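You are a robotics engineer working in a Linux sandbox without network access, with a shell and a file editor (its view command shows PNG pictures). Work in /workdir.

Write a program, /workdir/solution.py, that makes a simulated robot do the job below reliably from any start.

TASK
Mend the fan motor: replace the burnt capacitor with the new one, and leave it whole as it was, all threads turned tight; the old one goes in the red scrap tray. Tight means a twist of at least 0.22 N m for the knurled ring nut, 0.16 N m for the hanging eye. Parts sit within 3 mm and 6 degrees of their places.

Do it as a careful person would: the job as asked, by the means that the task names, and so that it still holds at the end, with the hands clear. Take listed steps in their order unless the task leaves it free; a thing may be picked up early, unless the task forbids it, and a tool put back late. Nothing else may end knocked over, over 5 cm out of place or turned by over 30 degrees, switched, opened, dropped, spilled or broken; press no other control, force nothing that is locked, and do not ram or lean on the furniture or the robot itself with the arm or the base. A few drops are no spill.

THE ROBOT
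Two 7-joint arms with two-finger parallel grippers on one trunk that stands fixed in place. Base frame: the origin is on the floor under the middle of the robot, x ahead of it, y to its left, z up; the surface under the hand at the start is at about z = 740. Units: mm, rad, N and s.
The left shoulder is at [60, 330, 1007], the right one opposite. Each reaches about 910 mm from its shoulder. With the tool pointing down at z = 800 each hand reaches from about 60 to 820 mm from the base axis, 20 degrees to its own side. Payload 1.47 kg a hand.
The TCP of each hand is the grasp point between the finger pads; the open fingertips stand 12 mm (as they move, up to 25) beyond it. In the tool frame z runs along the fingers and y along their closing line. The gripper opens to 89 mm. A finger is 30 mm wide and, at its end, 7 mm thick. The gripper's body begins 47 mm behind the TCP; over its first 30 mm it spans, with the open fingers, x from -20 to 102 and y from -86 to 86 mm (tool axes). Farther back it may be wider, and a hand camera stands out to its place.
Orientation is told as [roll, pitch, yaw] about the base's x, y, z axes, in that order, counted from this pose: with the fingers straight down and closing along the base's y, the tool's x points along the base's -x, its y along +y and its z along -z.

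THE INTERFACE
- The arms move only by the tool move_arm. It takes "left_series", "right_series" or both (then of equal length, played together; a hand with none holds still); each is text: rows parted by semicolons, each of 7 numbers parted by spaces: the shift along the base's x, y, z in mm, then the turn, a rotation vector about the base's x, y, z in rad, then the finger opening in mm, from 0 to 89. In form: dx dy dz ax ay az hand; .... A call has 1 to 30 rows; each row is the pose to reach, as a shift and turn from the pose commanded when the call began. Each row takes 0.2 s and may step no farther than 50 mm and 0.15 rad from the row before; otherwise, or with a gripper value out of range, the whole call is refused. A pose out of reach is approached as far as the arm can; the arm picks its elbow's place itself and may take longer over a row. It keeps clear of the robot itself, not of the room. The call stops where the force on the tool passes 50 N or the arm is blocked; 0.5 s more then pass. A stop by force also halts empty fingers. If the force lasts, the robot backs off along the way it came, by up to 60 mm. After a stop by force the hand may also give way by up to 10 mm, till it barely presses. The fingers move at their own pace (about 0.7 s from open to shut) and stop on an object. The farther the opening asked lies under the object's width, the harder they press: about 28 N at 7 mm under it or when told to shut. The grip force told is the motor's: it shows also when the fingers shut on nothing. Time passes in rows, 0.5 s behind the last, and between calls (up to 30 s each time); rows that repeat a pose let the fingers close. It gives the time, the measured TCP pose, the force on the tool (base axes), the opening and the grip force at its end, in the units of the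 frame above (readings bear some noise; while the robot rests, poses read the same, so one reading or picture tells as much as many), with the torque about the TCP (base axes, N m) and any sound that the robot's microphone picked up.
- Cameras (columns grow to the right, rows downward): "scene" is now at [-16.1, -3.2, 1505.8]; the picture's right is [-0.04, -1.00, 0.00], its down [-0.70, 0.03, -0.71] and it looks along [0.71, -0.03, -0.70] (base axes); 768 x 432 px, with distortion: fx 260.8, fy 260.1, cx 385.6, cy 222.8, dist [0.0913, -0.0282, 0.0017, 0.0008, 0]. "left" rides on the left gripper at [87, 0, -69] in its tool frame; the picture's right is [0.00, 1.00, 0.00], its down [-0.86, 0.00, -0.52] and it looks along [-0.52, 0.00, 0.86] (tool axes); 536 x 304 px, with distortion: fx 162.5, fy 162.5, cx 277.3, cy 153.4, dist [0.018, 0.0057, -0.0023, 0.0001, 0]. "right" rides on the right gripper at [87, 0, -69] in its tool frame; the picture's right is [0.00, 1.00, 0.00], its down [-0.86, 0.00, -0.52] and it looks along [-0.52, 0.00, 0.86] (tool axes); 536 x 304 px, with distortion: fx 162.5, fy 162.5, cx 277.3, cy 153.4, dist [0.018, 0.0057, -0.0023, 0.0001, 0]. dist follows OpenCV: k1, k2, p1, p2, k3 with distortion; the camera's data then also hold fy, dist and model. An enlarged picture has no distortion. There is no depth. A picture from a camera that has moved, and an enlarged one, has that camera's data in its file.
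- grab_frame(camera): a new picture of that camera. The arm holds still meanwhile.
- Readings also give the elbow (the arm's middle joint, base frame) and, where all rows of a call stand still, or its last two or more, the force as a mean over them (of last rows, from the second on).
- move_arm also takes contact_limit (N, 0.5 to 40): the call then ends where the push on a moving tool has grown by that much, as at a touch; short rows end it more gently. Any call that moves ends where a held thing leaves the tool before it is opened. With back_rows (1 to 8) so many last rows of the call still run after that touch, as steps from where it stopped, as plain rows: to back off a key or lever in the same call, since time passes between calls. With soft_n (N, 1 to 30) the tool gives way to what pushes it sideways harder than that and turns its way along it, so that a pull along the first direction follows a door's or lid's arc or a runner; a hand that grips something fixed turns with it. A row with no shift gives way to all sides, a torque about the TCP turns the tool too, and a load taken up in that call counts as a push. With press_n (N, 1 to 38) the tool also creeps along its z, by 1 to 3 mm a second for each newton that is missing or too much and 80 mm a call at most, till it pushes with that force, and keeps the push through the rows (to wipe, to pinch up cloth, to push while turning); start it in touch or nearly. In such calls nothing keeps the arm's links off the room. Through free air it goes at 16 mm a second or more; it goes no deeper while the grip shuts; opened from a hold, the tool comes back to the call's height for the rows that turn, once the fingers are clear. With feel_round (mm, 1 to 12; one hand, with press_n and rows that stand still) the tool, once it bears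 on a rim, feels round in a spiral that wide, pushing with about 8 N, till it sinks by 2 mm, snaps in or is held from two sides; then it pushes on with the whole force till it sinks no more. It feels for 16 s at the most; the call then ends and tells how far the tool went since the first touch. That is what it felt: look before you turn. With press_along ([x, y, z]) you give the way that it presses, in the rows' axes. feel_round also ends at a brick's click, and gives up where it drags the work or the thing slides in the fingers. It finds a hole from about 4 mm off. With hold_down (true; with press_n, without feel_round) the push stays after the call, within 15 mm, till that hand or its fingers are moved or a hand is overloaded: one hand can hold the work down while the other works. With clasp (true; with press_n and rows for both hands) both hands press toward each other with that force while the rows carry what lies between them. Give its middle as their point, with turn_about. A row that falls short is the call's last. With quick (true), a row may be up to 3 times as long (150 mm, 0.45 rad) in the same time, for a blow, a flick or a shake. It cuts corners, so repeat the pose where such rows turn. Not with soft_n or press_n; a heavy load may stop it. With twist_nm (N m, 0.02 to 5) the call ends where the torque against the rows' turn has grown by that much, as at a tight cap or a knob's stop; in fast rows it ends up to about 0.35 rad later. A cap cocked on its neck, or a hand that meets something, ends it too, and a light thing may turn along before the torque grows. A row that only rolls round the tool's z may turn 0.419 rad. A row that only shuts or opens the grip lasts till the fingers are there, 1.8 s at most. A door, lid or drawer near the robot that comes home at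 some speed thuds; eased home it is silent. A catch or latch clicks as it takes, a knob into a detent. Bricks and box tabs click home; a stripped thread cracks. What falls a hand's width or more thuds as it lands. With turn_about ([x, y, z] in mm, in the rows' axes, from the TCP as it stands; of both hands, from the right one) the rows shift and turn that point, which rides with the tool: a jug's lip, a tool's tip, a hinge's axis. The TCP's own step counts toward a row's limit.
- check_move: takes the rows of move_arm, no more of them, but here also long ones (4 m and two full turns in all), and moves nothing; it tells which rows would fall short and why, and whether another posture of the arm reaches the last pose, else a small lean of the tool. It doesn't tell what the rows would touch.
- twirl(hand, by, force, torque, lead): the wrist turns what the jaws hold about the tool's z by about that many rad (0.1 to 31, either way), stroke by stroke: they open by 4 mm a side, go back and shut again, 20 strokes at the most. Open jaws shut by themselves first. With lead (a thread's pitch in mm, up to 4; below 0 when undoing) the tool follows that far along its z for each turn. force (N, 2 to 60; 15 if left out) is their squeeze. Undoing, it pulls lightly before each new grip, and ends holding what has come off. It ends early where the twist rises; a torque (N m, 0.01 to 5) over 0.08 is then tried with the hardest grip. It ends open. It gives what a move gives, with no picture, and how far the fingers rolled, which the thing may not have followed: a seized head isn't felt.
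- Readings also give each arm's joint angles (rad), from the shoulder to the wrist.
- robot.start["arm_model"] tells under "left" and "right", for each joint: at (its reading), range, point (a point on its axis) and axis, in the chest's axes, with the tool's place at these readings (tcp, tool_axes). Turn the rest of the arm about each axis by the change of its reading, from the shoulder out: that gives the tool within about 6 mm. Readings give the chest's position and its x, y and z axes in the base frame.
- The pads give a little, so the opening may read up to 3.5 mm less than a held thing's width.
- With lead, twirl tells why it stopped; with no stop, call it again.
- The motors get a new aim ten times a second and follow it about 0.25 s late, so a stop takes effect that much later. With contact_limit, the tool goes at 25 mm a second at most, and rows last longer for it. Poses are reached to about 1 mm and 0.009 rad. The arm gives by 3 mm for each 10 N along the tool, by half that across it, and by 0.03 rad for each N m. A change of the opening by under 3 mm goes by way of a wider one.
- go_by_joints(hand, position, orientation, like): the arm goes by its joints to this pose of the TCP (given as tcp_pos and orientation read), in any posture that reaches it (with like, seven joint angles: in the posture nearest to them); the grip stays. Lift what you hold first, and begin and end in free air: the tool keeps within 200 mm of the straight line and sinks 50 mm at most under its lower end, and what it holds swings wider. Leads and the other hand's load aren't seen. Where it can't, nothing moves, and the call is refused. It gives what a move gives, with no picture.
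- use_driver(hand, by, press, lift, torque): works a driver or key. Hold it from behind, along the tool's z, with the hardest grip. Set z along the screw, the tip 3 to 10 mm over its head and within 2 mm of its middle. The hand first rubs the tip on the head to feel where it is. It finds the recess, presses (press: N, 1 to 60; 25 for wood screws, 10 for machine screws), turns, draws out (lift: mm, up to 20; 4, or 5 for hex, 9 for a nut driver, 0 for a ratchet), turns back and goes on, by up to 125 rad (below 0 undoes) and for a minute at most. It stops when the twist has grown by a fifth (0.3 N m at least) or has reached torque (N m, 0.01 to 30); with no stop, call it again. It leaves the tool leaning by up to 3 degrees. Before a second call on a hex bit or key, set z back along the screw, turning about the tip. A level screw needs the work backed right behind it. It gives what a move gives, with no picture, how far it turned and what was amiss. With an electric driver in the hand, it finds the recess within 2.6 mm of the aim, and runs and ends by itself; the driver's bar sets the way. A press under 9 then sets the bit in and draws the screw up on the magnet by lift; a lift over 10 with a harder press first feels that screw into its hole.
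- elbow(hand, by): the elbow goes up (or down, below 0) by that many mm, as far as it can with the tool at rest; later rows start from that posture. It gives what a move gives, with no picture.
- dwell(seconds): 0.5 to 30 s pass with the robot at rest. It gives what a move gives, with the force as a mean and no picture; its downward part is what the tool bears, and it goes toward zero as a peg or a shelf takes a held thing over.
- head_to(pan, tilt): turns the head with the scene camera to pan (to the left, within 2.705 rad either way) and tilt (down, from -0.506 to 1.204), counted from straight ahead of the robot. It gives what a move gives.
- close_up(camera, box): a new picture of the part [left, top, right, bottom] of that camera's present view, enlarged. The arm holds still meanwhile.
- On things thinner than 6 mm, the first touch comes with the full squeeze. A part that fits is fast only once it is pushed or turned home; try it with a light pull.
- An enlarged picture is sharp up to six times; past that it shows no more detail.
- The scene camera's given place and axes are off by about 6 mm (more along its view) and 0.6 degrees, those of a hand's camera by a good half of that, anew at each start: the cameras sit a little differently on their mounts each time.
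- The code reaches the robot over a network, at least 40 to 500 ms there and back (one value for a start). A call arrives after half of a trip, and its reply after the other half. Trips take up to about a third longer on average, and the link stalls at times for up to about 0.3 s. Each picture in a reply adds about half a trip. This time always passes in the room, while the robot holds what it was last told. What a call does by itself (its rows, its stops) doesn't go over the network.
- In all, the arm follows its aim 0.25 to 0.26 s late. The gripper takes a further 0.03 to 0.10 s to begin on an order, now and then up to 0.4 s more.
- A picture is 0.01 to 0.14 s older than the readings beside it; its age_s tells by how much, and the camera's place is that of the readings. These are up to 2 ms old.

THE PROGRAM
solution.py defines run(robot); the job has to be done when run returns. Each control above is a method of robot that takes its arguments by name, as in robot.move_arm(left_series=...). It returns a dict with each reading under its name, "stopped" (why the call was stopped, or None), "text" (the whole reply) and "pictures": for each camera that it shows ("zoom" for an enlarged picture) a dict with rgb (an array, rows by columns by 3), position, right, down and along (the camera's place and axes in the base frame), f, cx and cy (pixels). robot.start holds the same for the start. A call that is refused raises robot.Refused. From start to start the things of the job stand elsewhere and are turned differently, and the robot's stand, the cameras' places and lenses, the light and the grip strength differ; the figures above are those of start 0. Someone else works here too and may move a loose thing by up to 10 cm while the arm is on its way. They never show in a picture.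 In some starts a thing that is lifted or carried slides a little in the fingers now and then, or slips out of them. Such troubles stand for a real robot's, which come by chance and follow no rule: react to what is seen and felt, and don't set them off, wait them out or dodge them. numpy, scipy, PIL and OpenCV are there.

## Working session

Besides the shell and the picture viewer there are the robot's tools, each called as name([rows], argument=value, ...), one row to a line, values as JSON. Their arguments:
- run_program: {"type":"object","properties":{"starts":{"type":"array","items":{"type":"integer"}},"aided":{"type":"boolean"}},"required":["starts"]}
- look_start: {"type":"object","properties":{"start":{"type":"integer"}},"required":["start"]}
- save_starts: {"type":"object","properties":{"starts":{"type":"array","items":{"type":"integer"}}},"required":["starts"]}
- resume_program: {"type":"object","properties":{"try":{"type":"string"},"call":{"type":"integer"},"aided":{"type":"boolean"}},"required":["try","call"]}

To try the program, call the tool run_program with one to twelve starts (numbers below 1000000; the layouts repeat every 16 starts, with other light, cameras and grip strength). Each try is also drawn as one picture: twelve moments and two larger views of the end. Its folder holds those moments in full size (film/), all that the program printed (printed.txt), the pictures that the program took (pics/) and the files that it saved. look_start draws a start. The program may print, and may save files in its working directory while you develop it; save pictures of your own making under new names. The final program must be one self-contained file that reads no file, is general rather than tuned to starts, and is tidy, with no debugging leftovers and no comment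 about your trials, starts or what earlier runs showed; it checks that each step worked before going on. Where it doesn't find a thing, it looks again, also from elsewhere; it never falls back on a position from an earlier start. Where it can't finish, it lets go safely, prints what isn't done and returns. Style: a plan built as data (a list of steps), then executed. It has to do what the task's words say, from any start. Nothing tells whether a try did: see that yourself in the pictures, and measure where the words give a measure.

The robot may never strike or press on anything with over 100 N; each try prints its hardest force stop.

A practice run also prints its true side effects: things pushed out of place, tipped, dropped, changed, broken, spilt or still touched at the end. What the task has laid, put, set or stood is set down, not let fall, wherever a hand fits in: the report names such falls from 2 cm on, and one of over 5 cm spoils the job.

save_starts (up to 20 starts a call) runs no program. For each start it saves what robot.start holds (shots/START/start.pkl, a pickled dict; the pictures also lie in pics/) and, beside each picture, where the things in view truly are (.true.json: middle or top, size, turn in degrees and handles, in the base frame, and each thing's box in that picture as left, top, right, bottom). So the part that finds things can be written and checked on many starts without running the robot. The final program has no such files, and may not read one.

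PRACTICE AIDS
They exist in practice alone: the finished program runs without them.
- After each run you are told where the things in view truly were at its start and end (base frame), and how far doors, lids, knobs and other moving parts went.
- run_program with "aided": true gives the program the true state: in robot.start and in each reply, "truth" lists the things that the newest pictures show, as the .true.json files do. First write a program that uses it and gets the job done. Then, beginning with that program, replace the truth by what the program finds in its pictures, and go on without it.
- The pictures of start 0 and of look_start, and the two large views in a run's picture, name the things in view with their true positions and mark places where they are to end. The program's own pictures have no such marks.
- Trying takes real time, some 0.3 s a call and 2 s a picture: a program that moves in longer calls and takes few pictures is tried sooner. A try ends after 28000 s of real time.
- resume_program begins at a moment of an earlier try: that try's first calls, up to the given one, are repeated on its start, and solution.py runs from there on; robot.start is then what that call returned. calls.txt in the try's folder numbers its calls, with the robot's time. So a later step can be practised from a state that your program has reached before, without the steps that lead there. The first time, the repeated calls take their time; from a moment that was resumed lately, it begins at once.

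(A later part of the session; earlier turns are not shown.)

```bash
cd /workdir && cat src/30_sight.py src/35_match.py
```

```text
# ---------------------------------------------------------------- seeing

def ramp(value, low, high):
    return np.clip((value - low) / (high - low), 0.0, 1.0)


def band(value, low, high, soft):
    return np.minimum(ramp(value, low - soft, low + soft), ramp(value, high + soft, high - soft))


# Each tint as a membership of 0..1, from log(R/G), log(B/G) and log(brightness), all relative to the table's grey.
TINTS = {
    "grey": lambda r, b, v: band(r, -0.14, 0.10, 0.02) * band(b, -0.12, 0.10, 0.02) * ramp(v, -1.0, -0.8),
    "cream": lambda r, b, v: band(r - b, 0.085, 0.45, 0.03) * ramp(v, -0.5, -0.3),
    "wood": lambda r, b, v: band(r, 0.22, 0.55, 0.04) * band(b, -0.7, -0.2, 0.04),
    "blue": lambda r, b, v: ramp(b - r, 0.2, 0.5),
    "red": lambda r, b, v: ramp(r, 0.5, 0.8) * ramp(b, -0.45, -0.25),
    "orange": lambda r, b, v: ramp(r + 0.25 * ramp(v, 0.1, 0.4), 0.42, 0.62) * band(-b / np.maximum(r, 0.01), 0.3, 1.9, 0.08),
    "brass": lambda r, b, v: band(r, -0.15, 0.42, 0.06) * ramp(b, -0.45, -0.8),
    "burnt": lambda r, b, v: band(r, 0.06, 0.62 + 0.25 * ramp(v, -0.4, -0.8), 0.05) * ramp(r - b, 0.15, 0.3) * ramp(v, 0.6, -0.4) ** 0.5,
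    "steel": lambda r, b, v: band(r - b, -0.2, 0.45, 0.1),
    "white": lambda r, b, v: ramp(v, 0.35, 0.55),
    "black": lambda r, b, v: band(r - b, -0.25, 0.25, 0.05) * ramp(v, -0.6, -0.8),
}


def meet_level(camera, rays, z):
    """Where rays, in a camera's axes, come down to a height."""
    rays = rays @ camera.axes.T
    return camera.pos + rays * (z - camera.pos[2]) / np.minimum(rays[..., 2:], -1e-3)


class View:
    """A picture without distortion and the camera that took it."""

    def __init__(self, picture, pose, grey):
        self.rgb = picture["rgb"].astype(np.float32)
        self.f, self.centre = picture["f"], np.array([picture["cx"], picture["cy"]])
        self.pose, self.pos, self.grey = pose, pose.pos, grey

    def shrunk(self, factor):
        rgb = cv2.resize(self.rgb, None, fx=factor, fy=factor, interpolation=cv2.INTER_AREA)
        cx, cy = (self.centre + 0.5) * factor - 0.5
        return View(dict(rgb=rgb, f=self.f * factor, cx=cx, cy=cy), self.pose, self.grey)

    def project(self, points):
        local = (np.asarray(points, float) - self.pos) @ self.pose.axes
        return local[..., :2] / np.maximum(local[..., 2:], 1.0) * self.f + self.centre

    def rays(self, pixels):
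        flat = (np.asarray(pixels, float) - self.centre) / self.f
        return np.concatenate([flat, np.ones_like(flat[..., :1])], -1)

    def on_level(self, pixels, z):
        return meet_level(self.pose, self.rays(pixels), z)

    @cached_property
    def smooth(self):
        return cv2.GaussianBlur(self.rgb, (0, 0), 0.9)

    @cached_property
    def slopes(self):
        """The steepness of the colours, and its direction as the cosine and sine of the doubled angle."""
        logs = np.log(self.smooth + 25)
        dx, dy = cv2.Sobel(logs, -1, 1, 0) / 8, cv2.Sobel(logs, -1, 0, 1) / 8
        power = (dx * dx + dy * dy).mean(2) + 1e-12
        return np.sqrt(power), (dx * dx - dy * dy).mean(2) / power, 2 * (dx * dy).mean(2) / power

    def tint(self, name, scale=1.0):
        """How much each pixel has a tint. Steel is told from the table by its sheen, which needs the pixels per mm."""
        red, green, blue = np.moveaxis(np.log((self.smooth + 4) / (self.grey + 4)), -1, 0)
        share = TINTS[name](red - green, blue - green, np.maximum(red, np.maximum(green, blue)))
        if name == "steel":
            sheen = cv2.morphologyEx(green, cv2.MORPH_GRADIENT, np.ones((2 * round(1.5 * scale) + 1,) * 2))
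            share = share * (0.3 + 0.5 * ramp(sheen, 0.08, 0.25))
        return share.astype(np.float32)

    def sample(self, image, points):
        """What the image shows at a grid of points."""
        pixels = self.project(points).astype(np.float32)
        return cv2.remap(image, pixels[..., 0], pixels[..., 1], cv2.INTER_LINEAR)


def pose_of(picture):
    return Pose(np.array(picture["position"]), np.column_stack([picture["right"], picture["down"], picture["along"]]))


class Camera:
    """Takes enlarged pictures of places in the room. A hand's camera has an error on its mount, which can be calibrated."""

    def __init__(self, robot, hand=None):
        self.robot, self.hand, self.name = robot, hand, hand.side if hand else "scene"
        self.whole = robot.start["pictures"][self.name]
        self.size = np.array(self.whole["rgb"].shape[1::-1])
        self.reading = pose_of(self.whole)
        self.mount = hand.pose.inverse() @ self.reading if hand else None
        self.error = upright([0, 0, 0])
        self.grey = np.full(3, 128.0, np.float32)

    def look(self, points=None):
        """A picture that takes in the points, or all that the camera sees."""
        low, high = np.zeros(2), self.size
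        if points is not None:
            pixels = View(self.whole, self.hand.pose @ self.mount if self.hand else self.reading, self.grey).project(points)
            low, high = pixels.min(0), pixels.max(0)
        span = self.size * np.clip(((high - low) / self.size).max(), 1 / 6, 1)
        corner = np.clip((low + high - span) / 2, 0, self.size - span)
        box = [int(round(v)) for v in (*corner, *(corner + span))]
        picture = self.robot.close_up(camera=self.name, box=box)["pictures"]["zoom"]
        self.reading = pose_of(picture)
        if self.hand:
            self.reading = Pose(self.hand.pos + self.reading.axes @ (self.mount.pos @ self.mount.axes), self.reading.axes)
        return View(picture, self.reading @ self.error, self.grey)

    def learn_grey(self, points, view=None):
        """Takes the table's colour from where a picture, or else the first one, shows these points of it."""
        view = view or View(self.whole, pose_of(self.whole), self.grey)
        pixels = np.round(view.project(points)).astype(int)
        pixels = pixels[((pixels >= 0) & (pixels < view.rgb.shape[1::-1])).all(1)]
        colours = view.rgb[pixels[:, 1], pixels[:, 0]]
        colours = colours[(np.ptp(colours, axis=1) < 0.25 * colours.max(1)) & (colours.max(1) > 55)]
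        if len(colours) > 30:
            self.grey = view.grey = np.median(colours, axis=0)


def find_vents(view, near, level):
    """The rays to the motor's vents that are in full sight and the middle of their circle, or None."""
    light = cv2.GaussianBlur(view.rgb.mean(2), (0, 0), 0.5)
    dark = 1 - light / (1 + cv2.morphologyEx(cv2.GaussianBlur(light, (0, 0), 1), cv2.MORPH_CLOSE, np.ones((17, 17))))
    darkest = cv2.dilate(dark, np.ones((9, 9)))
    count, labels, stats, middles = cv2.connectedComponentsWithStats(np.uint8((dark > darkest / 2) & (darkest > 0.33)))
    lengths = np.zeros(count)
    for k in range(1, count):
        if 12 <= stats[k, cv2.CC_STAT_AREA] <= 400:
            spot = view.on_level(np.argwhere(labels == k)[:, ::-1], level)[:, :2]
            narrow, long = np.sqrt(12 * np.abs(np.linalg.eigvalsh(np.cov(spot.T))))
            lengths[k] = long if 4.8 < long < 8.2 and 1.8 < narrow < 3.8 else 0
    pixels, lengths = middles[lengths > 0], lengths[lengths > 0]
    middles = near[:2] + np.array(list(itertools.product(range(-60, 61), repeat=2)))
    misses = np.abs(level_distance(view.on_level(pixels, level), middles[:, None]) - VENT_RADIUS)
    best = np.argmin(np.minimum(misses, 4).sum(1))
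    vents = misses[best] < 3.5
    if vents.sum() < 7:
        return None
    return view.rays(pixels[vents & (lengths > 0.92 * np.median(lengths[vents]))]), middles[best]


def calibrate(camera, sightings, foot, doubt):
    """Fits the camera's error and the motor's pose to sightings (the camera's reading, the rays to vents).

    The doubt is that of the foot's height. The motor's yaw is told up to the vents' spacing.
    """
    def vents(x):
        error, jitters = Pose(x[3:6], turn(x[6:9])), x[9:].reshape(-1, 3)
        spots = np.vstack([meet_level(reading.shifted(jitter) @ error, rays, foot[2] + x[2] + HOUSING_HEIGHT)
                           for (reading, rays), jitter in zip(sightings, jitters)])
        spots = (spots - foot - x[:3]) @ [1, 1j, 0]
        return np.abs(spots), np.exp(1j * VENT_COUNT * np.angle(spots))

    def misses(x):
        radii, phases = vents(x)
        return np.r_[(radii - VENT_RADIUS) / 0.15, np.angle(phases / phases.sum()) / VENT_COUNT * VENT_RADIUS / 0.15, x / doubts]
    doubts = np.array([30, 30, doubt] + [4] * 3 + [0.006] * 3 + [0.35] * 3 * len(sightings))
    fit = least_squares(misses, np.zeros(len(doubts)), loss="soft_l1", f_scale=2.0, x_scale=doubts)
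    if np.median(np.abs(fit.fun)) > 2:
        raise Trouble("the views of the motor do not agree")
    camera.error = Pose(fit.x[3:6], turn(fit.x[6:9]))
    return upright(foot + fit.x[:3], np.angle(vents(fit.x)[1].sum()) / VENT_COUNT)


# ---------------------------------------------------------------- fitting shapes to pictures

FREE = np.diag([1, 1, 1, 0.04, 0.04, 0.04])  # steps of a pose: a shift, and a turn about the part's middle
ON_TABLE, SPIN = FREE[[0, 1, 5]], FREE[[5]]


@dataclass(frozen=True)
class Match:
    pose: Pose
    score: float
    outline: float  # the share of the outline that lies on edges
    fill: float     # the share of the inside that has the part's colour

    @property
    def good(self):
        return self.outline > 0.38 and self.fill > 0.3 and self.outline + self.fill > 1.05


class Evidence:
    """What a picture says for a part: its colour inside a silhouette, and edges along the outline."""
    PAD = 200

    def __init__(self, view, part, near):
        self.view, self.part = view, part
        self.scale = view.f / np.linalg.norm(near - view.pos)
        self.size = self.scale * part.size
        steep, cosine, sine = view.slopes
        faint = max(0.008, 3 * np.percentile(steep, 30))
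        ridge = (steep / cv2.dilate(steep, np.ones((5, 5)))) ** 2 * steep ** 2 / (steep ** 2 + faint ** 2)
        black = view.tint("black")
        seen = 1 - cv2.erode(black, np.ones((3, 3)))
        tint = view.tint(part.tint, self.scale)
        self.print = np.zeros_like(tint)
        if part is NEW:
            self.print = cv2.morphologyEx(tint, cv2.MORPH_BLACKHAT, np.ones((2 * round(2.5 * self.scale) + 1,) * 2))
        colour = (2 * (tint + self.print) - 1) * (1 - black)
        layers = np.dstack([colour, ridge * cosine * seen, ridge * sine * seen, seen])
        self.layers = np.pad(layers.astype(np.float32), ((self.PAD,) * 2, (self.PAD,) * 2, (0, 0)))

    def template(self, pose):
        """The silhouette's corner in the layers, and the weights of its pixels."""
        outlines = [self.view.project(pose.carry(piece)) for piece in self.part.pieces]
        corner = np.floor(np.vstack(outlines).min(0)).astype(int) - 3
        size = np.minimum(np.ceil(np.vstack(outlines).max(0)).astype(int) + 4 - corner, 600)
        mask = np.zeros(size[::-1] * 3, np.uint8)
        for outline in outlines:
            cv2.fillConvexPoly(mask, cv2.convexHull(np.int32(((outline - corner) * 3 + 1) * 8)), 255, shift=3)
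        mask = cv2.GaussianBlur(cv2.resize(mask, tuple(size), interpolation=cv2.INTER_AREA) / np.float32(255), (3, 3), 0.6)
        dx, dy = cv2.Sobel(mask, -1, 1, 0) / 8, cv2.Sobel(mask, -1, 0, 1) / 8
        steep = np.hypot(dx, dy) + 1e-6
        edge = np.dstack([(dx * dx - dy * dy) / steep, 2 * dx * dy / steep, -0.2 * steep]) / np.float32(1.5 * self.size)
        return corner + self.PAD, np.dstack([mask / np.float32(self.size ** 2), edge])

    def window(self, corner, size):
        if (corner < 0).any() or (corner + size > self.layers.shape[1::-1]).any():
            return np.zeros((*size[::-1], 4), np.float32)
        return self.layers[corner[1]:corner[1] + size[1], corner[0]:corner[0] + size[0]]

    def judge(self, pose):
        """The score of a pose, and the shares of its outline and its inside that the picture bears out."""
        corner, weights = self.template(pose)
        layers = self.window(corner, np.array(weights.shape[1::-1]))
        colour, cosine, sine, length = np.einsum("ijk,ijk->k", layers, weights)
        area = np.einsum("ij,ij", layers[..., 3], weights[..., 0])
        length = min(length, 0.5 * weights[..., 3].sum())
        return (colour + cosine + sine + length + self.lettering(pose), (cosine + sine) / (-3 * length),
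                (1 + colour / max(area, 1e-6)) / 2)

    def lettering(self, pose):
        """How well the print on the new capacitor's top fits a pose."""
        if self.part is not NEW or pose.axes[:, 2] @ unit(self.view.pos - pose.carry(NEW.height * UP)) < 0.25:
            return 0.0
        middle, ends, blank = (self.view.sample(self.print, pose.carry(patch)).mean() for patch in PRINT)
        return middle - 0.2 + ends - blank

    def slide(self, pose, reach):
        """Slides a pose on its level to where it fits best."""
        corner, weights = self.template(pose)
        span = min(int(reach * self.scale) + 1, self.PAD // 2)
        layers = self.window(corner - span, np.array(weights.shape[1::-1]) + 2 * span)
        shift = np.array(cv2.minMaxLoc(cv2.matchTemplate(layers, weights, cv2.TM_CCORR))[3]) - span
        middle = pose.carry(self.part.middle)
        return pose.shifted(self.view.on_level(self.view.project(middle) + shift, middle[2]) - middle)


class Matcher:
    """Fits a part to one or more pictures."""

    def __init__(self, views, part, near):
        self.views, self.part = views, part
        self.fine = [Evidence(view, part, near) for view in views]
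        self.coarse = [Evidence(e.view.shrunk(min(1.0, 40 / e.size)), part, near) for e in self.fine]

    def judge(self, pose, evidence=None):
        return Match(pose, *np.mean([e.judge(pose) for e in evidence or self.fine], axis=0))

    def climb(self, pose, moves, evidence):
        """The best match near a pose, by the allowed moves."""
        middle = pose.carry(self.part.middle)

        def moved(x):
            shift, swing = np.split(x @ moves * 2.5 / evidence[0].scale, 2)
            return Pose(middle + shift + turn(swing) @ (pose.pos - middle), turn(swing) @ pose.axes)
        simplex = np.vstack([np.zeros(len(moves)), np.eye(len(moves))]) - 1 / (len(moves) + 1)
        best = minimize(lambda x: 0.001 * x @ x - self.judge(moved(x), evidence).score, simplex[0], method="Nelder-Mead",
                        options=dict(initial_simplex=simplex, xatol=0.08, fatol=1.0, maxfev=15 * len(moves) ** 2))
        return self.judge(moved(best.x), evidence)

    def fit(self, guesses, reach, moves=ON_TABLE):
        """The best match, from coarse to fine, starting from several guesses."""
        def best(matches, count):
            return sorted(matches, key=lambda match: -match.score)[:count]
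        guesses = [self.coarse[0].slide(guess, reach) if reach else guess for guess in guesses]
        matches = best((self.judge(guess, self.coarse) for guess in guesses), 6)
        matches = best((self.climb(match.pose, moves, self.coarse) for match in matches), 3)
        return best((self.climb(match.pose, moves, self.fine) for match in matches), 1)[0]

    def fit_resting(self, places):
        """The best match of the part resting near one of the places: upright, toppled, or else leaning on something."""
        guesses = [pose for place in places for pose in self.part.ways_to_rest(np.array(place))]
        match = self.fit([pose for pose in guesses if pose.axes[2, 2] > 0.99], 35)
        if self.part.toppled:
            toppled = self.fit([pose for pose in guesses if pose.axes[2, 2] <= 0.99], 35)
            match = toppled if toppled.score > match.score + 0.1 * abs(match.score) else match
            if len(self.views) > 1 and len(places) > 1:
                leaning = self.climb(match.pose, FREE, self.fine)
                match = leaning if leaning.score > match.score + 0.2 * abs(match.score) else match
        return match
```

```bash
cd /workdir && cat src/40_bench.py src/50_mover.py src/55_finder.py
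```

```text
# ---------------------------------------------------------------- the bench

CELL = 4.0
GRID = np.stack(np.meshgrid(np.arange(100, 1200, CELL), np.arange(-760, 860, CELL), indexing="ij"), -1)


def cell_of(points):
    index = np.clip(np.round((points[..., :2] - GRID[0, 0]) / CELL), 0, np.array(GRID.shape[:2]) - 1).astype(int)
    return index[..., 0], index[..., 1]


def relief(pieces):
    """A chart of the tops of convex pieces."""
    chart = np.zeros(GRID.shape[:2], np.float32)
    for piece in sorted(pieces, key=lambda piece: piece[:, 2].max()):
        corners = np.int32((piece[:, 1::-1] - GRID[0, 0, ::-1]) / CELL * 16)
        cv2.fillConvexPoly(chart, cv2.convexHull(corners), float(piece[:, 2].max()), shift=4)
    return chart


def disc(radius):
    return cv2.getStructuringElement(cv2.MORPH_ELLIPSE, (2 * round(radius / CELL) + 1,) * 2)


def widened(chart, margin):
    return cv2.dilate(np.float32(chart), disc(margin))


def patches(mask, narrowest):
    """The connected patches of a mask without its narrow parts: for each cell, the area of its patch."""
    _, labels, stats, _ = cv2.connectedComponentsWithStats(cv2.morphologyEx(np.uint8(mask), cv2.MORPH_OPEN, disc(narrowest / 2)))
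    return (labels > 0) * stats[labels, cv2.CC_STAT_AREA] * CELL ** 2


def hull(mask):
    return relief([np.c_[GRID[mask], np.ones(mask.sum())]] if mask.any() else []) > 0


def overlap(terrain, points):
    """How far a cloud of points (or each of several) must rise to be clear of a terrain."""
    return (terrain[cell_of(points)] - points[..., 2]).max(-1)


class Bench:
    """What is known of the table: where it is free, and where the motor, the leaflet and the loose things are."""

    def __init__(self):
        self.level = 740.0
        self.free = self.top = np.zeros(GRID.shape[:2], bool)
        self.leaflet = np.zeros(GRID.shape[:2], np.float32)
        self.motor, self.eye_yaw = None, 0.0
        self.poses = {}  # of the parts that rest somewhere
        self.lost = {}   # the parts to be looked for, each with the point where to look first

    def cells(self, height=0.0):
        return np.dstack([GRID, np.full(GRID.shape[:2], self.level + height)])

    def chart(self, view):
        """Finds the table top, the motor and the leaflet in a picture from the head."""
        areas = patches(view.sample(view.tint("grey") * (view.slopes[0] < 0.025), self.cells()) > 0.5, 12)
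        self.free = areas >= max(areas.max(), 1)
        self.top = hull(self.free)
        radii = np.hypot(*np.mgrid[-32:33, -32:33]) * CELL
        housing, board = np.float32(radii < 80), np.float32((radii > 85) & (radii < 125))
        cream = cv2.filter2D(view.sample(view.tint("cream"), self.cells(HOUSING_HEIGHT)), -1, housing / housing.sum())
        wood = cv2.filter2D(view.sample(view.tint("wood"), self.cells(BOARD_HEIGHT)), -1, board / board.sum())
        likeness = cream * wood * self.top
        if likeness.max() < 0.08:
            raise Trouble("the motor is not in sight")
        self.place_motor(upright(self.cells()[likeness == likeness.max()][0]))
        outline = self.motor.carry(turned((150, 0), (120, 62), (80, 120), (35, 215)))
        behind_motor = relief([view.on_level(view.project(outline), self.level)]) > 0
        paper = widened(view.sample(view.tint("cream") + view.tint("white"), self.cells()) > 0.5, 4) > 0
        behind_leaflet = hull(patches(paper & self.top & ~self.free & ~behind_motor, 16) > 60 ** 2)
        self.leaflet = np.minimum(LEAFLET_SLOPE * CELL * np.cumsum(behind_leaflet, axis=0), LEAFLET_HEIGHT)

    def place_motor(self, pose, parts=(EYE, NUT, CANOPY, CLIP, OLD)):
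        self.motor, self.level = pose, pose.pos[2]
        self.poses.update({part: self.seat(part) for part in parts})

    def lose(self, part, pose=None):
        """Notes that a part is no longer where it was thought to be."""
        self.lost[part] = self.poses.pop(part, pose).carry(part.middle)

    def seat(self, part):
        return self.motor @ upright([part.seat[0], 0.0, part.seat[1]], self.eye_yaw if part is EYE else 0.0)

    def on_seat(self, part):
        """Whether a part stands in its place on the motor, be it home or loose."""
        local = self.seat(part).inverse() @ self.poses.get(part, upright([0, 0, 0]))
        return np.hypot(*local.pos[:2]) < 6 and -4 < local.pos[2] < 22 and local.axes[2, 2] > 0.96

    def in_tray(self, part):
        return part in self.poses and (np.abs((self.poses[TRAY].inverse() @ self.poses[part]).carry(part.middle)) < [45, 60, 30]).all()

    def terrain(self, margin, skip=()):
        """A chart of the heights of all that stands on the table, widened by a margin."""
        pieces = [self.motor.carry(piece) for piece in BOARD + HOUSING + FITTINGS]
        pieces += [pose.carry(piece) for part, pose in self.poses.items() if part not in skip for piece in part.pieces]
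        return widened(np.maximum(relief(pieces), self.level + self.leaflet), margin)

    def airspace(self):
        """The heights that a travelling hand stays above. A lost part may be anywhere."""
        unseen = max((2 * part.radius if part.toppled else part.height for part in self.lost), default=0.0)
        return np.maximum(self.terrain(14), self.level + unseen) + 20

    def spots(self, room):
        """Places on the table that are far enough from its edge and from all that stands on it."""
        free = self.free & (self.terrain(0) < self.level + 1)
        return self.cells()[::4, ::4][cv2.distanceTransform(np.uint8(free), cv2.DIST_L2, 5)[::4, ::4] * CELL > room]

    def supports(self, part, place):
        """The heights of what a part may rest on near a place."""
        if part is TRAY:
            return [self.level]
        near = level_distance(GRID, place) < part.radius + 15
        heights, counts = np.unique(self.terrain(0, [part])[near], return_counts=True)
        heights = list(heights[(counts > 0.2 * counts.max(initial=0)) | (heights < self.level + 1)]) or [self.level]
        if level_distance(self.seat(part).pos, place) < 30:
            heights += [self.seat(part).pos[2], self.seat(part).pos[2] + 7]
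        return heights

    def sightings(self, view, part):
        """Places where a picture shows a part's colour: first on the open table, then on the motor and in the tray."""
        view = view.shrunk(min(1.0, 0.6 * (view.pos[2] - self.level) / view.f))
        ground = view.on_level(np.dstack(np.mgrid[:view.rgb.shape[0], :view.rgb.shape[1]][::-1]), self.level)
        terrain, points = self.terrain(12), ground.copy()
        for z in np.arange(self.level + 4, min(view.pos[2] - 20, terrain.max()), 8):
            higher = view.pos + (ground - view.pos) * (view.pos[2] - z) / (view.pos[2] - self.level)
            hit = terrain[cell_of(higher)] >= z
            points[hit] = higher[hit]
        cells = cell_of(points)
        covered = terrain > self.terrain(12, [other for other in self.poses if other is not TRAY])
        known = (covered | (widened(self.leaflet, 12) > 0) | ~self.top)[cells] | (level_distance(GRID[cells], points) > CELL)
        distances = np.linalg.norm(points - view.pos, axis=-1)
        share = ramp(view.tint(part.tint, view.f / np.median(distances)), 0.4, 0.7) * ~known
        areas = share * (distances / view.f) ** 2 * (((points - view.pos) @ view.pose.axes[:, 2]) / distances) ** 3
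        places = []
        for zone in (points[..., 2] < self.level + 1, points[..., 2] >= self.level + 1):
            chart = np.zeros(GRID.shape[:2], np.float32)
            np.add.at(chart, cells, areas * zone)
            for _ in range(3):
                mass = cv2.filter2D(chart, -1, np.float32(disc(1.2 * part.radius)))
                if mass.max() < 0.2 * part.size ** 2:
                    break
                peak = GRID[mass == mass.max()][0]
                near = zone & (level_distance(GRID[cells], peak) < 1.2 * part.radius + 2 * CELL)
                place = np.average(points[near], axis=0, weights=areas[near])
                places.append(view.on_level(view.project(place), place[2] + part.height / 2))
                chart[level_distance(GRID, peak) < 2 * part.radius] = 0
        return places


# ---------------------------------------------------------------- getting about

def upper_corners(values):
    """The indices of the corners of the upper hull of evenly spaced values."""
    corners = []
    for k, value in enumerate(values):
        while len(corners) > 1:
            a, b = corners[-2:]
            if values[b] > values[a] + (value - values[a]) * (b - a) / (k - a) + 4:
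                break
            corners.pop()
        corners.append(k)
    return corners


class Mover:
    """Takes the hands about over the bench, one at a time."""

    def __init__(self, robot):
        self.robot = robot
        self.hands = self.left, self.right = Hand(robot, "left"), Hand(robot, "right")
        self.bench = Bench()
        self.working = None

    def rest(self):
        """Takes the working hand up and aside."""
        if self.working:
            self.travel(self.working, self.working.rest_pose())
            self.working = None

    def travel(self, hand, goal):
        """Takes a hand to a pose, over whatever stands in the way. Close to things it comes down gently."""
        if self.working is not hand:
            self.rest()
            self.working = hand
        swing, outline = hand.swing_to(goal), hand.outline()
        way, _ = hand.way_to(goal, swing)
        shares = np.linspace(0, 1, 41)
        lifts = np.maximum(overlap(self.bench.airspace(), np.array([way(t).carry(outline) for t in shares])), 0)
        corners = upper_corners(lifts)
        for before, k in zip([0] + corners, corners):
            if k or lifts[0] > 3:
                hand.go(hand.drawn_in(way(shares[k]).shifted(lifts[k] * UP)), swing * (shares[k] - shares[before]))
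                if hand.stopped:
                    hand.stay(4)
                    raise Trouble(f"the {hand.side} hand was stopped on its way")
        if lifts[-1] > 1:
            hand.go(goal, step=5, contact_limit=8)
        hand.expect(goal)

    def come_down(self, hand, tool, part):
        """Brings the open fingers down round a part."""
        top = self.bench.poses[part].carry(part.points)[:, 2].max()
        above = tool.shifted((top + 20 - tool.carry(hand_points(hand.grip))[:, 2].min()) * UP)
        self.travel(hand, above)
        hand.settle(above, within=1.5)
        if not hand.go(tool, step=5, contact_limit=8) and hand.pos[2] > tool.pos[2] + 2:
            self.bench.lose(part)
            hand.go(above, step=10)
            raise Trouble(f"the fingers met something at the {part.name}")
        hand.settle(tool)

    def touch_top(self, part, reach, force):
        """Feels for a part on its seat with the fingertips and presses on it; tells how far it stands over the seat."""
        hand = self.left
        opening = 0.0 if part is EYE else 8.0 if part.seat[0] else 22.0
        top = self.bench.seat(part).pos + (part.height + fingertip(opening)) * UP
        if level_distance(hand.pos, top) < 5 and hand.pose.axes[2, 2] < -0.999:
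            above = tool_pose(top + reach * UP, hand.pose.yaw)
            hand.go(above, step=15)
        else:
            above = tool_pose(top + reach * UP, self.bench.motor.yaw)
            self.travel(hand, above)
        hand.set_grip(opening)
        hand.settle(above, within=1.0)
        excess = -math.inf
        if hand.lower(reach + 9):
            hand.stay(6, press_n=force)
            excess = hand.pos[2] - top[2]
        hand.shift(20 * UP, step=10)
        return excess


# ---------------------------------------------------------------- finding things

class Finder(Mover):
    """Keeps the bench up to date from the cameras and by touch."""

    def __init__(self, robot):
        super().__init__(robot)
        self.head = Camera(robot)
        self.cameras = {hand: Camera(robot, hand) for hand in self.hands}

    def overview(self):
        self.rest()
        return self.head.look(block((260, 1050), (-480, 620), (self.bench.level,)))

    def survey(self):
        """Takes the arms out of the head's view and charts the table."""
        bench = self.bench
        for hand in self.hands:
            hand.grip = 89.0
            if not hand.go(hand.rest_pose(), hand.swing_to(hand.rest_pose())):
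                raise Trouble(f"the {hand.side} hand did not get out of the way")
        self.robot.head_to(pan=0.0, tilt=0.8)
        self.head.look()
        view = self.overview()
        self.head.learn_grey(bench.cells()[40:175:4, 90:290:4].reshape(-1, 3), view)
        bench.chart(view)
        for camera in self.cameras.values():
            camera.learn_grey(bench.spots(20))
        for part in (NEW, TRAY):
            bench.lost[part] = next(iter(bench.sightings(view, part)), bench.motor.pos)

    def measure_motor(self):
        """Looks at the motor's vents from all sides and touches its top; this also calibrates the left camera."""
        hand, camera, bench = self.left, self.cameras[self.left], self.bench
        hand.grip = 89.0
        sightings = []
        for roll, lean in ((2.4, 0.0), (1.6, 0.3), (0.8, 0.0), (0.0, 0.4), (-0.8, 0.0), (-1.6, -0.3), (-2.4, 0.0)):
            foot = bench.motor.pos
            inward = unit((hand.shoulder - foot) * [1, 1, 0])
            tool = tool_pose(foot + 240 * UP + 45 * inward, hand.bearing(foot) + math.pi + roll, lean)
            self.travel(hand, tool.shifted(-tool.axes[:, 2] * [120, 120, 0]))
            view = camera.look(turned((95 if sightings else 130, HOUSING_HEIGHT)) + foot)
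            if vents := find_vents(view, foot, bench.level + HOUSING_HEIGHT):
                sightings.append((camera.reading, vents[0]))
                bench.place_motor(upright([*vents[1], bench.level]))
        if len(sightings) < 5:
            raise Trouble("the motor's vents are not in sight")
        bench.place_motor(calibrate(camera, sightings, bench.motor.pos, 10.0))
        excess = self.touch_top(EYE, 15, 4.0)
        if not abs(excess) < 8:
            raise Trouble("the top of the motor is not where it was seen")
        bench.place_motor(calibrate(camera, sightings, bench.motor.pos + excess * UP, 0.1))

    # ------------------------------------------------------------ looking closely

    def viewpoint(self, hand, target, distance, yaw, part=None):
        """A pose near a yaw from which a hand's camera sees a point from at least a distance, or None."""
        mount, outline = self.cameras[hand].mount, hand.outline()
        airspace, terrain = self.bench.airspace(), self.bench.terrain(0, [part])
        choices = itertools.product((0, 30, 60, 100, 150), (0.0, 0.3, 0.55, -0.25), SWINGS)
        for farther, lean, swing in sorted(choices, key=lambda c: c[0] / 150 + abs(c[1]) + abs(c[2])):
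            tool = tool_pose([0, 0, 0], yaw + swing, lean)
            tool = tool.shifted(target - (tool @ mount).carry((distance + farther) * UP))
            sight = np.linspace(target, (tool @ mount).pos, 40)[6:]
            if hand.reaches(tool) and overlap(airspace, tool.carry(outline)) < 0 and overlap(terrain, sight) < 0:
                return tool
        return None

    def look_at(self, part, place, hands, yaw=None):
        """Close pictures of a place, or None. The calibrated left camera takes two, a quarter turn apart."""
        distance = 140 + 1.2 * part.radius
        for hand in hands:
            if not hand.load:
                hand.grip = 89.0
            if tool := self.viewpoint(hand, place, distance, hand.pose.yaw if yaw is None else yaw, part):
                tools, views = [tool], []
                if hand is self.left:
                    tools.insert(0, self.viewpoint(hand, place, distance, tool.yaw - math.copysign(1.6, hand.roll_for(tool)), part))
                for tool in tools:
                    self.travel(hand, tool)
                    views.append(self.cameras[hand].look(ball(place, part.radius + 28)))
                return Matcher(views[::-1], part, place)
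        return None

    def inspect(self, part, place, hands=None, yaw=None):
        """Looks closely for a part near a place and notes how it rests; tells whether it is there."""
        for _ in range(3):
            matcher = self.look_at(part, place, hands or self.hands, yaw)
            if not matcher:
                return False
            match = matcher.fit_resting([[*place[:2], height] for height in self.bench.supports(part, place)])
            if not match.good:
                return False
            before, place = place, match.pose.carry(part.middle)
            known = self.bench.poses.get(part)
            same = known and part.period == ROUND and min(known.axes[2, 2], match.pose.axes[2, 2]) > 0.999
            self.bench.poses[part] = Pose(match.pose.pos, known.axes) if same else match.pose
            self.bench.lost.pop(part, None)
            if level_distance(before, place) < 20:
                break
        return True

    def confirm(self, part, hand, yaw=None):
        """Looks whether a part is still in its place, and for it if not."""
        if not self.inspect(part, self.bench.poses[part].carry(part.middle), [hand], yaw):
            self.bench.lose(part)
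            self.search(part)

    def see_eye(self):
        """Finds which way the eye's ring stands on the shaft."""
        pose = self.bench.poses[EYE]
        matcher = self.look_at(EYE, pose.carry(EYE.middle), [self.left], self.bench.motor.yaw + 0.7)
        match = matcher and matcher.fit([pose.spun(k * ROUND) for k in range(12)], 0, SPIN)
        if not match or match.outline < 0.3:
            raise Trouble("the hanging eye is not to be made out")
        self.bench.poses[EYE] = match.pose

    def note_eye(self):
        self.see_eye()
        self.bench.eye_yaw = self.bench.poses[EYE].yaw - self.bench.motor.yaw

    def see_socket(self):
        """Finds on which side of the shaft the clip sits."""
        bench = self.bench
        matcher = self.look_at(CANOPY, bench.seat(CANOPY).carry(25 * UP), [self.left], bench.motor.yaw)
        if not matcher:
            raise Trouble("no hand can look at the socket")
        matcher = Matcher(matcher.views, CLIP, bench.seat(CLIP).pos)
        motors = [bench.motor.spun(k * 2 * math.pi / VENT_COUNT) for k in range(VENT_COUNT)]
        matches = [matcher.judge(motor @ bench.motor.inverse() @ bench.seat(CLIP)) for motor in motors]
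        best = np.argmax([match.score for match in matches])
        if matches[best].fill < 0.4:
            raise Trouble("the clip is not to be made out")
        bench.place_motor(motors[best], (CLIP, OLD))

    # ------------------------------------------------------------ searching

    def look_round(self, place):
        """A wide picture of the table round a place, or None."""
        target = np.array([*place[:2], max(self.bench.terrain(10)[cell_of(place)], self.bench.level + 100)])
        for hand in self.hands:
            if tool := self.viewpoint(hand, target, 190, hand.pose.yaw):
                self.travel(hand, tool)
                return self.cameras[hand].look()
        return None

    def outlooks(self, place):
        """Pictures of the table: round a place, from the head, and from all sides of the motor."""
        yield self.look_round(place)
        yield self.overview()
        for k in range(6):
            yield self.look_round(self.bench.motor.carry(rot_z(k * math.pi / 3) @ [-170, 0, 0]))

    def search(self, part):
        """Finds a lost part."""
        bench = self.bench
        if part not in bench.lost:
            return
        place = bench.lost[part]
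        if part in (EYE, NUT, CANOPY) and level_distance(place, bench.motor.pos) < 70:
            excess = self.touch_top(part, 225 - part.seat[1] - part.height, 4.0)
            if -3 < excess < 20:
                bench.poses[part] = bench.seat(part).shifted(excess * UP)
                if part is EYE:
                    self.see_eye()
                del bench.lost[part]
                return
        if self.inspect(part, np.array([*place[:2], min(bench.supports(part, place))]) + part.middle):
            return
        tried = []
        for view in filter(None, self.outlooks(place)):
            for sighting in bench.sightings(view, part):
                if all(level_distance(sighting, other) > 15 for other in tried):
                    tried.append(sighting)
                    if self.inspect(part, sighting):
                        return
        raise Trouble(f"the {part.name} is nowhere to be seen")
```

```bash
cd /workdir && cat build.sh dev/watch.py dev/inject.py dev/log.py dev/short.py; ls runs | tail -30
```

```text
#!/bin/bash
# build.sh [dev files...]: concatenates the sources and the given dev files into solution.py
cd /workdir; cat src/*.py "$@" > solution.py; python3 -m pyflakes solution.py 2>/dev/null | grep -v "LOG\|redefinition"; python3 -c "import ast;ast.parse(open('solution.py').read())"; wc -l solution.py

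TRUE = {EYE: 'hanging eye', NUT: 'knurled ring nut', CANOPY: 'canopy', CLIP: 'retaining clip', OLD: 'burnt capacitor', NEW: 'new capacitor', TRAY: 'fan scrap tray'}
import time as _time, sys as _sys
def _f(a, n=1): return np.round(np.asarray(a, float), n).tolist()
def _wrap(cls, name, after=None, before=None):
    fn = getattr(cls, name)
    def call(self, *a, **k):
        if before: before(self, *a, **k)
        r = fn(self, *a, **k)
        if after: after(self, r, *a, **k)
        return r
    setattr(cls, name, call)
def _looked(self, view, points=None):
    LOG.records[-1]['extra'] = dict(view=(view.pose.pos, view.pose.axes), grey=self.grey.copy())
_wrap(Camera, 'look', _looked)
def _truth(part, pose):
    t = next((t for t in (LOG.records[-1]['truth'] or []) if t['name'] == TRUE[part]), None)
    if not t: return ''
    if part is TRAY: return f"ERR {_f(pose.pos + [0, 0, 4] - t['top'])} yaw {math.degrees(wrap(2 * (pose.yaw - math.radians(t['yaw'] + 90))) / 2):.0f}"
    dy = math.degrees(wrap((pose.yaw - math.radians(t['yaw'] + (180 if part is EYE else 90))) * 2 * math.pi / part.period) * part.period / 2 / math.pi)
    return f"ERR {_f(pose.carry(part.middle) - t['centre'])} yaw {dy:.0f} true tilt {t.get('tilt')} at {t['centre']}"
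def _fitted(self, m, places):
    LOG.records[-1]['extra'].update(part=self.part.name, places=places, n=len(self.views), pose=(m.pose.pos, m.pose.axes))
    LOG.say('FIT', self.part.name, len(self.views), 'views', _f(m.pose.pos), 'tilt %.0f' % math.degrees(math.acos(np.clip(m.pose.axes[2, 2], -1, 1))), 'levels', _f([p[2] for p in places], 0),
            'score %.2f o %.2f f %.2f' % (m.score, m.outline, m.fill), 'GOOD' if m.good else 'BAD', _truth(self.part, m.pose), 'cpu %.1f' % (_time.process_time() - self._t))
_wrap(Matcher, 'fit_resting', _fitted, lambda self, places: setattr(self, '_t', _time.process_time()))
_wrap(Mover, 'touch_top', lambda s, r, part, *a: LOG.say('TOP', part.name, '%.1f' % r, 'snapped', s.left.snapped))
_wrap(Finder, 'see_eye', lambda s, r: LOG.say('EYE', _truth(EYE, s.bench.poses[EYE])))
_wrap(Finder, 'see_socket', lambda s, r: LOG.say('SOCKET', _truth(CLIP, s.bench.poses[CLIP])))
_wrap(Finder, 'measure_motor', lambda s, r: LOG.say('MOTOR', _f(s.bench.motor.pos, 2), _f(s.bench.motor.yaw, 3), _truth(CANOPY, s.bench.poses[CANOPY])))
_wrap(Bench, 'sightings', lambda s, r, view, part: (LOG.records[-1]['extra'].update(sight=part.name), LOG.say('SIGHT', part.name, _f(r, 0), _truth(part, upright([0, 0, 0]))[-30:])))
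_wrap(Handler, 'pick', None, lambda s, part, g: LOG.say('PICK', part.name, g.hand.side, 'tool', _f(g.tool.pos), 'lean %.2f' % math.acos(-np.clip((s.bench.poses[part] @ g.tool).axes[2, 2], -1, 1)), 'width', g.width, 'tipping %.2f' % g.tipping))
_wrap(Handler, 'set_down', None, lambda s, hand, pose: LOG.say('SET', hand.load.name, _f(pose.pos), 'yaw %.2f' % pose.yaw))
_wrap(Job, 'offer', lambda s, r, part: LOG.say('OFFERED', part.name, _f((s.left.pose @ s.left.hold).pos - s.bench.seat(part).pos)))
_carry = carry_out
_print = print
def print(*a, **k):
    if k: return _print(*a, **k)
    _print(f'[{LOG._n}]', *a); LOG.say('PRINT', *a)
    e = _sys.exc_info()[1]
    if e and not isinstance(e, Trouble): LOG.say('CRASH', traceback.format_exc()); _print('CRASH')
def carry_out(job, action, *arguments):
    LOG.tag = action.__name__ + ''.join(' ' + a.name for a in arguments); LOG.say('=====', LOG.tag)
    return _carry(job, getattr(Job, action.__name__), *arguments)

# dev only: lets carried parts fall now and then, to exercise the recoveries
import os as _os, re as _re
_seed = int(abs(sum(sum(v) for k, v in [(0, [0])])))
_state = dict(rng=None, count={})
_play = Hand.play
def _dropping_play(self, rows, **options):
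    if _state['rng'] is None:
        _state['rng'] = np.random.default_rng(int(abs(sum(self.robot.start['left_tcp_pos']) * 10 + self.robot.start['pictures']['scene']['f'] * 100)))
    rng, part = _state['rng'], self.load
    length = np.linalg.norm(rows[-1][:2])
    if part and not options and length > 40 and _state['count'].get(part.name, 0) < 1 and rng.random() < DROP_RATE * min(length, 200) / 200 and part.name in DROP_PARTS:
        _state['count'][part.name] = _state['count'].get(part.name, 0) + 1
        k = rng.integers(len(rows))
        rows = rows[:k + 3]
        text = "; ".join(" ".join(f"{v:.4f}" for v in [*row, min(self.load_width + 24, 89) if i >= k else self.grip]) for i, row in enumerate(rows))
        LOG.say('INJECT', part.name, 'at', np.round((self.pose @ self.hold).pos + rows[k][:3]))
        self.read(self.robot.move_arm(**{self.side + "_series": text}))
        return _play(self, [[0.0] * 6] * 3) if False else _dropped(self)
    return _play(self, rows, **options)
def _dropped(self):
    part, self.load = self.load, None
    raise Dropped(part, self.pose @ self.hold)
Hand.play = _dropping_play
DROP_RATE = 0.6
DROP_PARTS = ('hanging eye', 'ring nut', 'clip', 'burnt capacitor', 'new capacitor', 'canopy')

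import pickle, traceback
class Logged:
    """Dev harness: logs every call to a file."""
    def __init__(self, robot):
        self._r = robot; self.start = robot.start; self.Refused = robot.Refused
        self._f = open('log.txt', 'w'); self._n = 0; self.truth = {}; self.records = []; self.last = robot.start
        self._note(robot.start)
    def _note(self, r):
        for t in r.get('truth', []) or []: self.truth[t['name']] = t
    def say(self, *a):
        print('   #', *a, file=self._f, flush=True)
    def __getattr__(self, name):
        fn = getattr(self._r, name)
        def call(**kw):
            self._n += 1
            try: r = fn(**kw)
            except Exception as e:
                print(self._n, name, 'REFUSED', e, file=self._f, flush=True); raise
            s = 'right' if ('right_series' in kw or kw.get('hand') == 'right') else 'left'
            k2 = {k: v for k, v in kw.items() if not k.endswith('_series')}
            rows = kw.get(s + '_series', '').split(';')
            last = ' '.join(f'{float(v):.3g}' for v in rows[-1].split())
            if s + '_tcp_pos' in r:
                self.last = r
                print(f"{self._n} t={r['time']} {s[0]} {name if name != 'move_arm' else ''}[{len(rows)}: {last}]{k2 or ''} p={r[s+'_tcp_pos']} o={r[s+'_orientation']} F={r[s+'_wrist_force']} T={r[s+'_ft_torque']} op={r[s+'_opening']} j7={r[s+'_joint angles'][6]:.2f}",
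                      ('STOP ' + r['stopped'][:90].replace('(left hand): ', '').replace('stopped in ', '').replace('the force on the tool ', '')[:48]) if r['stopped'] else '',
                      [l[:160] for l in r['text'].split('\n') if not l.startswith(('left', 'right', 'chest', 'head', 'time', 'stop'))] or '', file=self._f, flush=True)
            else:
                print(self._n, name, last, k2, r['text'][:200] if name == 'check_move' else '', file=self._f, flush=True)
            if r.get('pictures'):
                self._note(r)
                for key, p in r['pictures'].items():
                    self.records.append(dict(n=self._n, tag=getattr(self, 'tag', ''), camera=kw.get('camera'), pic={k: v for k, v in p.items()}, truth=r.get('truth'), extra=getattr(self, 'extra', None),
                        state={k: v for k, v in self.last.items() if k.startswith(('left', 'right', 'time'))}))
            return r
        return call
    tag = ''; extra = None
    def close(self):
        self._f.close()
        for rec in self.records:
            rec['pic']['png'] = cv2.imencode('.png', rec['pic'].pop('rgb'))[1]
        pickle.dump(self.records, open('records.pkl', 'wb'))

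_run = run
def run(robot):
    global LOG
    LOG = Logged(robot)
    try:
        _run(LOG)
    except Exception:
        LOG.say(traceback.format_exc()); print(traceback.format_exc()[-300:])
    finally:
        LOG.close()
import sys,re
# compact view of a log: short.py file from to
f=sys.argv[1]; a=int(sys.argv[2]) if len(sys.argv)>2 else 0; b=int(sys.argv[3]) if len(sys.argv)>3 else 10**9
n=0
for l in open(f):
    m=re.match(r'(\d+) ',l)
    if m: n=int(m.group(1))
    if a<=n<=b:
        l=l.rstrip().replace(', ',',').replace("'",'').replace('contact_limit','cl').replace('changed by as much as was asked','cl')
        l=re.sub(r' o=\[([^,]*),([^,]*),([^\]]*)\]',lambda m:' yaw=%.2f'%float(m.group(3))+('' if abs(float(m.group(1)))+abs(float(m.group(2)))<0.02 else ' tilt=%s,%s'%(m.group(1),m.group(2))),l)
        l=re.sub(r' T=\[[^,]*,[^,]*,([^\]]*)\]',r' Tz=\1',l)
        l=re.sub(r'F=\[([^\]]*)\]',lambda m:'F='+','.join('%.0f'%float(v) for v in m.group(1).split(',')),l)
        print(l[:260])
016_start27
016_start28
016_start31
017_start2
017_start3
018_start2
019_start14
019_start2
019_start3
019_start9
020_start2
021_start2
022_start32
022_start33
022_start36
022_start37
022_start38
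022_start39
022_start40
022_start42
022_start43
022_start44
022_start45
022_start47
023_start48
023_start49
023_start52
023_start53
023_start56
023_start58
```

```bash
cd /workdir && grep '^   #' runs/023_start58/log.txt | cut -c1-220 | head -60
```

```text
   # ===== survey
   # SIGHT new capacitor [[598.0, 237.0, 754.0], [610.0, 238.0, 762.0]] ilt 0 at [583.0, 229.0, 754.0]
   # SIGHT scrap tray [[593.0, 78.0, 755.0]] -569.0, -72.0, -740.0] yaw -50
   # ===== measure_motor
   # TOP hanging eye 0.3 snapped False
   # MOTOR [700.26, 300.0, 740.2] -0.001 ERR [0.3, -0.0, 0.2] yaw -0 true tilt 0 at [700.0, 300.0, 840.0]
   # ===== note_eye
   # EYE ERR [0.3, -0.0, -0.3] yaw 1 true tilt 0 at [700.0, 300.0, 920.0]
   # ===== search new capacitor
   # FIT new capacitor 2 views [583.2, 228.4, 740.2] tilt 0 levels [740.0, 753.0] score 2.47 o 0.57 f 0.94 GOOD ERR [0.2, -0.6, 0.2] yaw 2 true tilt 0 at [583.0, 229.0, 754.0] cpu 7.4
   # ===== search scrap tray
   # FIT scrap tray 2 views [571.5, 70.8, 740.2] tilt 0 levels [740.0] score 3.29 o 0.77 f 0.91 GOOD ERR [2.5, -1.2, 0.2] yaw -0 cpu 2.6
   # FIT scrap tray 2 views [568.7, 72.2, 740.2] tilt 0 levels [740.0] score 2.97 o 0.70 f 0.91 GOOD ERR [-0.3, 0.2, 0.2] yaw 0 cpu 2.2
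   # ===== put_aside hanging eye
   # SET hanging eye [516.0, 312.0, 740.2] yaw 2.14
   # ===== put_aside ring nut
   # PRINT Trouble: there is no room for the ring nut.
   # PRINT Trouble: there is no room for the ring nut.
   # PRINT Trouble: there is no room for the ring nut.
   # PRINT Trouble: there is no room for the ring nut.
   # PRINT Trouble: there is no room for the ring nut.
   # PRINT Trouble: there is no room for the ring nut.
   # PRINT Trouble: there is no room for the ring nut.
   # ===== rest
   # PRINT Trouble: there is no room for the ring nut.
   # PRINT Trouble: there is no room for the ring nut.
   # PRINT Trouble: there is no room for the ring nut.
   # PRINT Trouble: there is no room for the ring nut.
   # PRINT Trouble: there is no room for the ring nut.
   # PRINT Trouble: there is no room for the ring nut.
   # PRINT Trouble: there is no room for the ring nut.
   # PRINT Not done: unscrew the ring nut; lift off the canopy; find the socket; pull off the clip; lay the burnt capacitor in the scrap tray; plug in the new capacitor; push on the clip; put on the canopy; screw on the 
```

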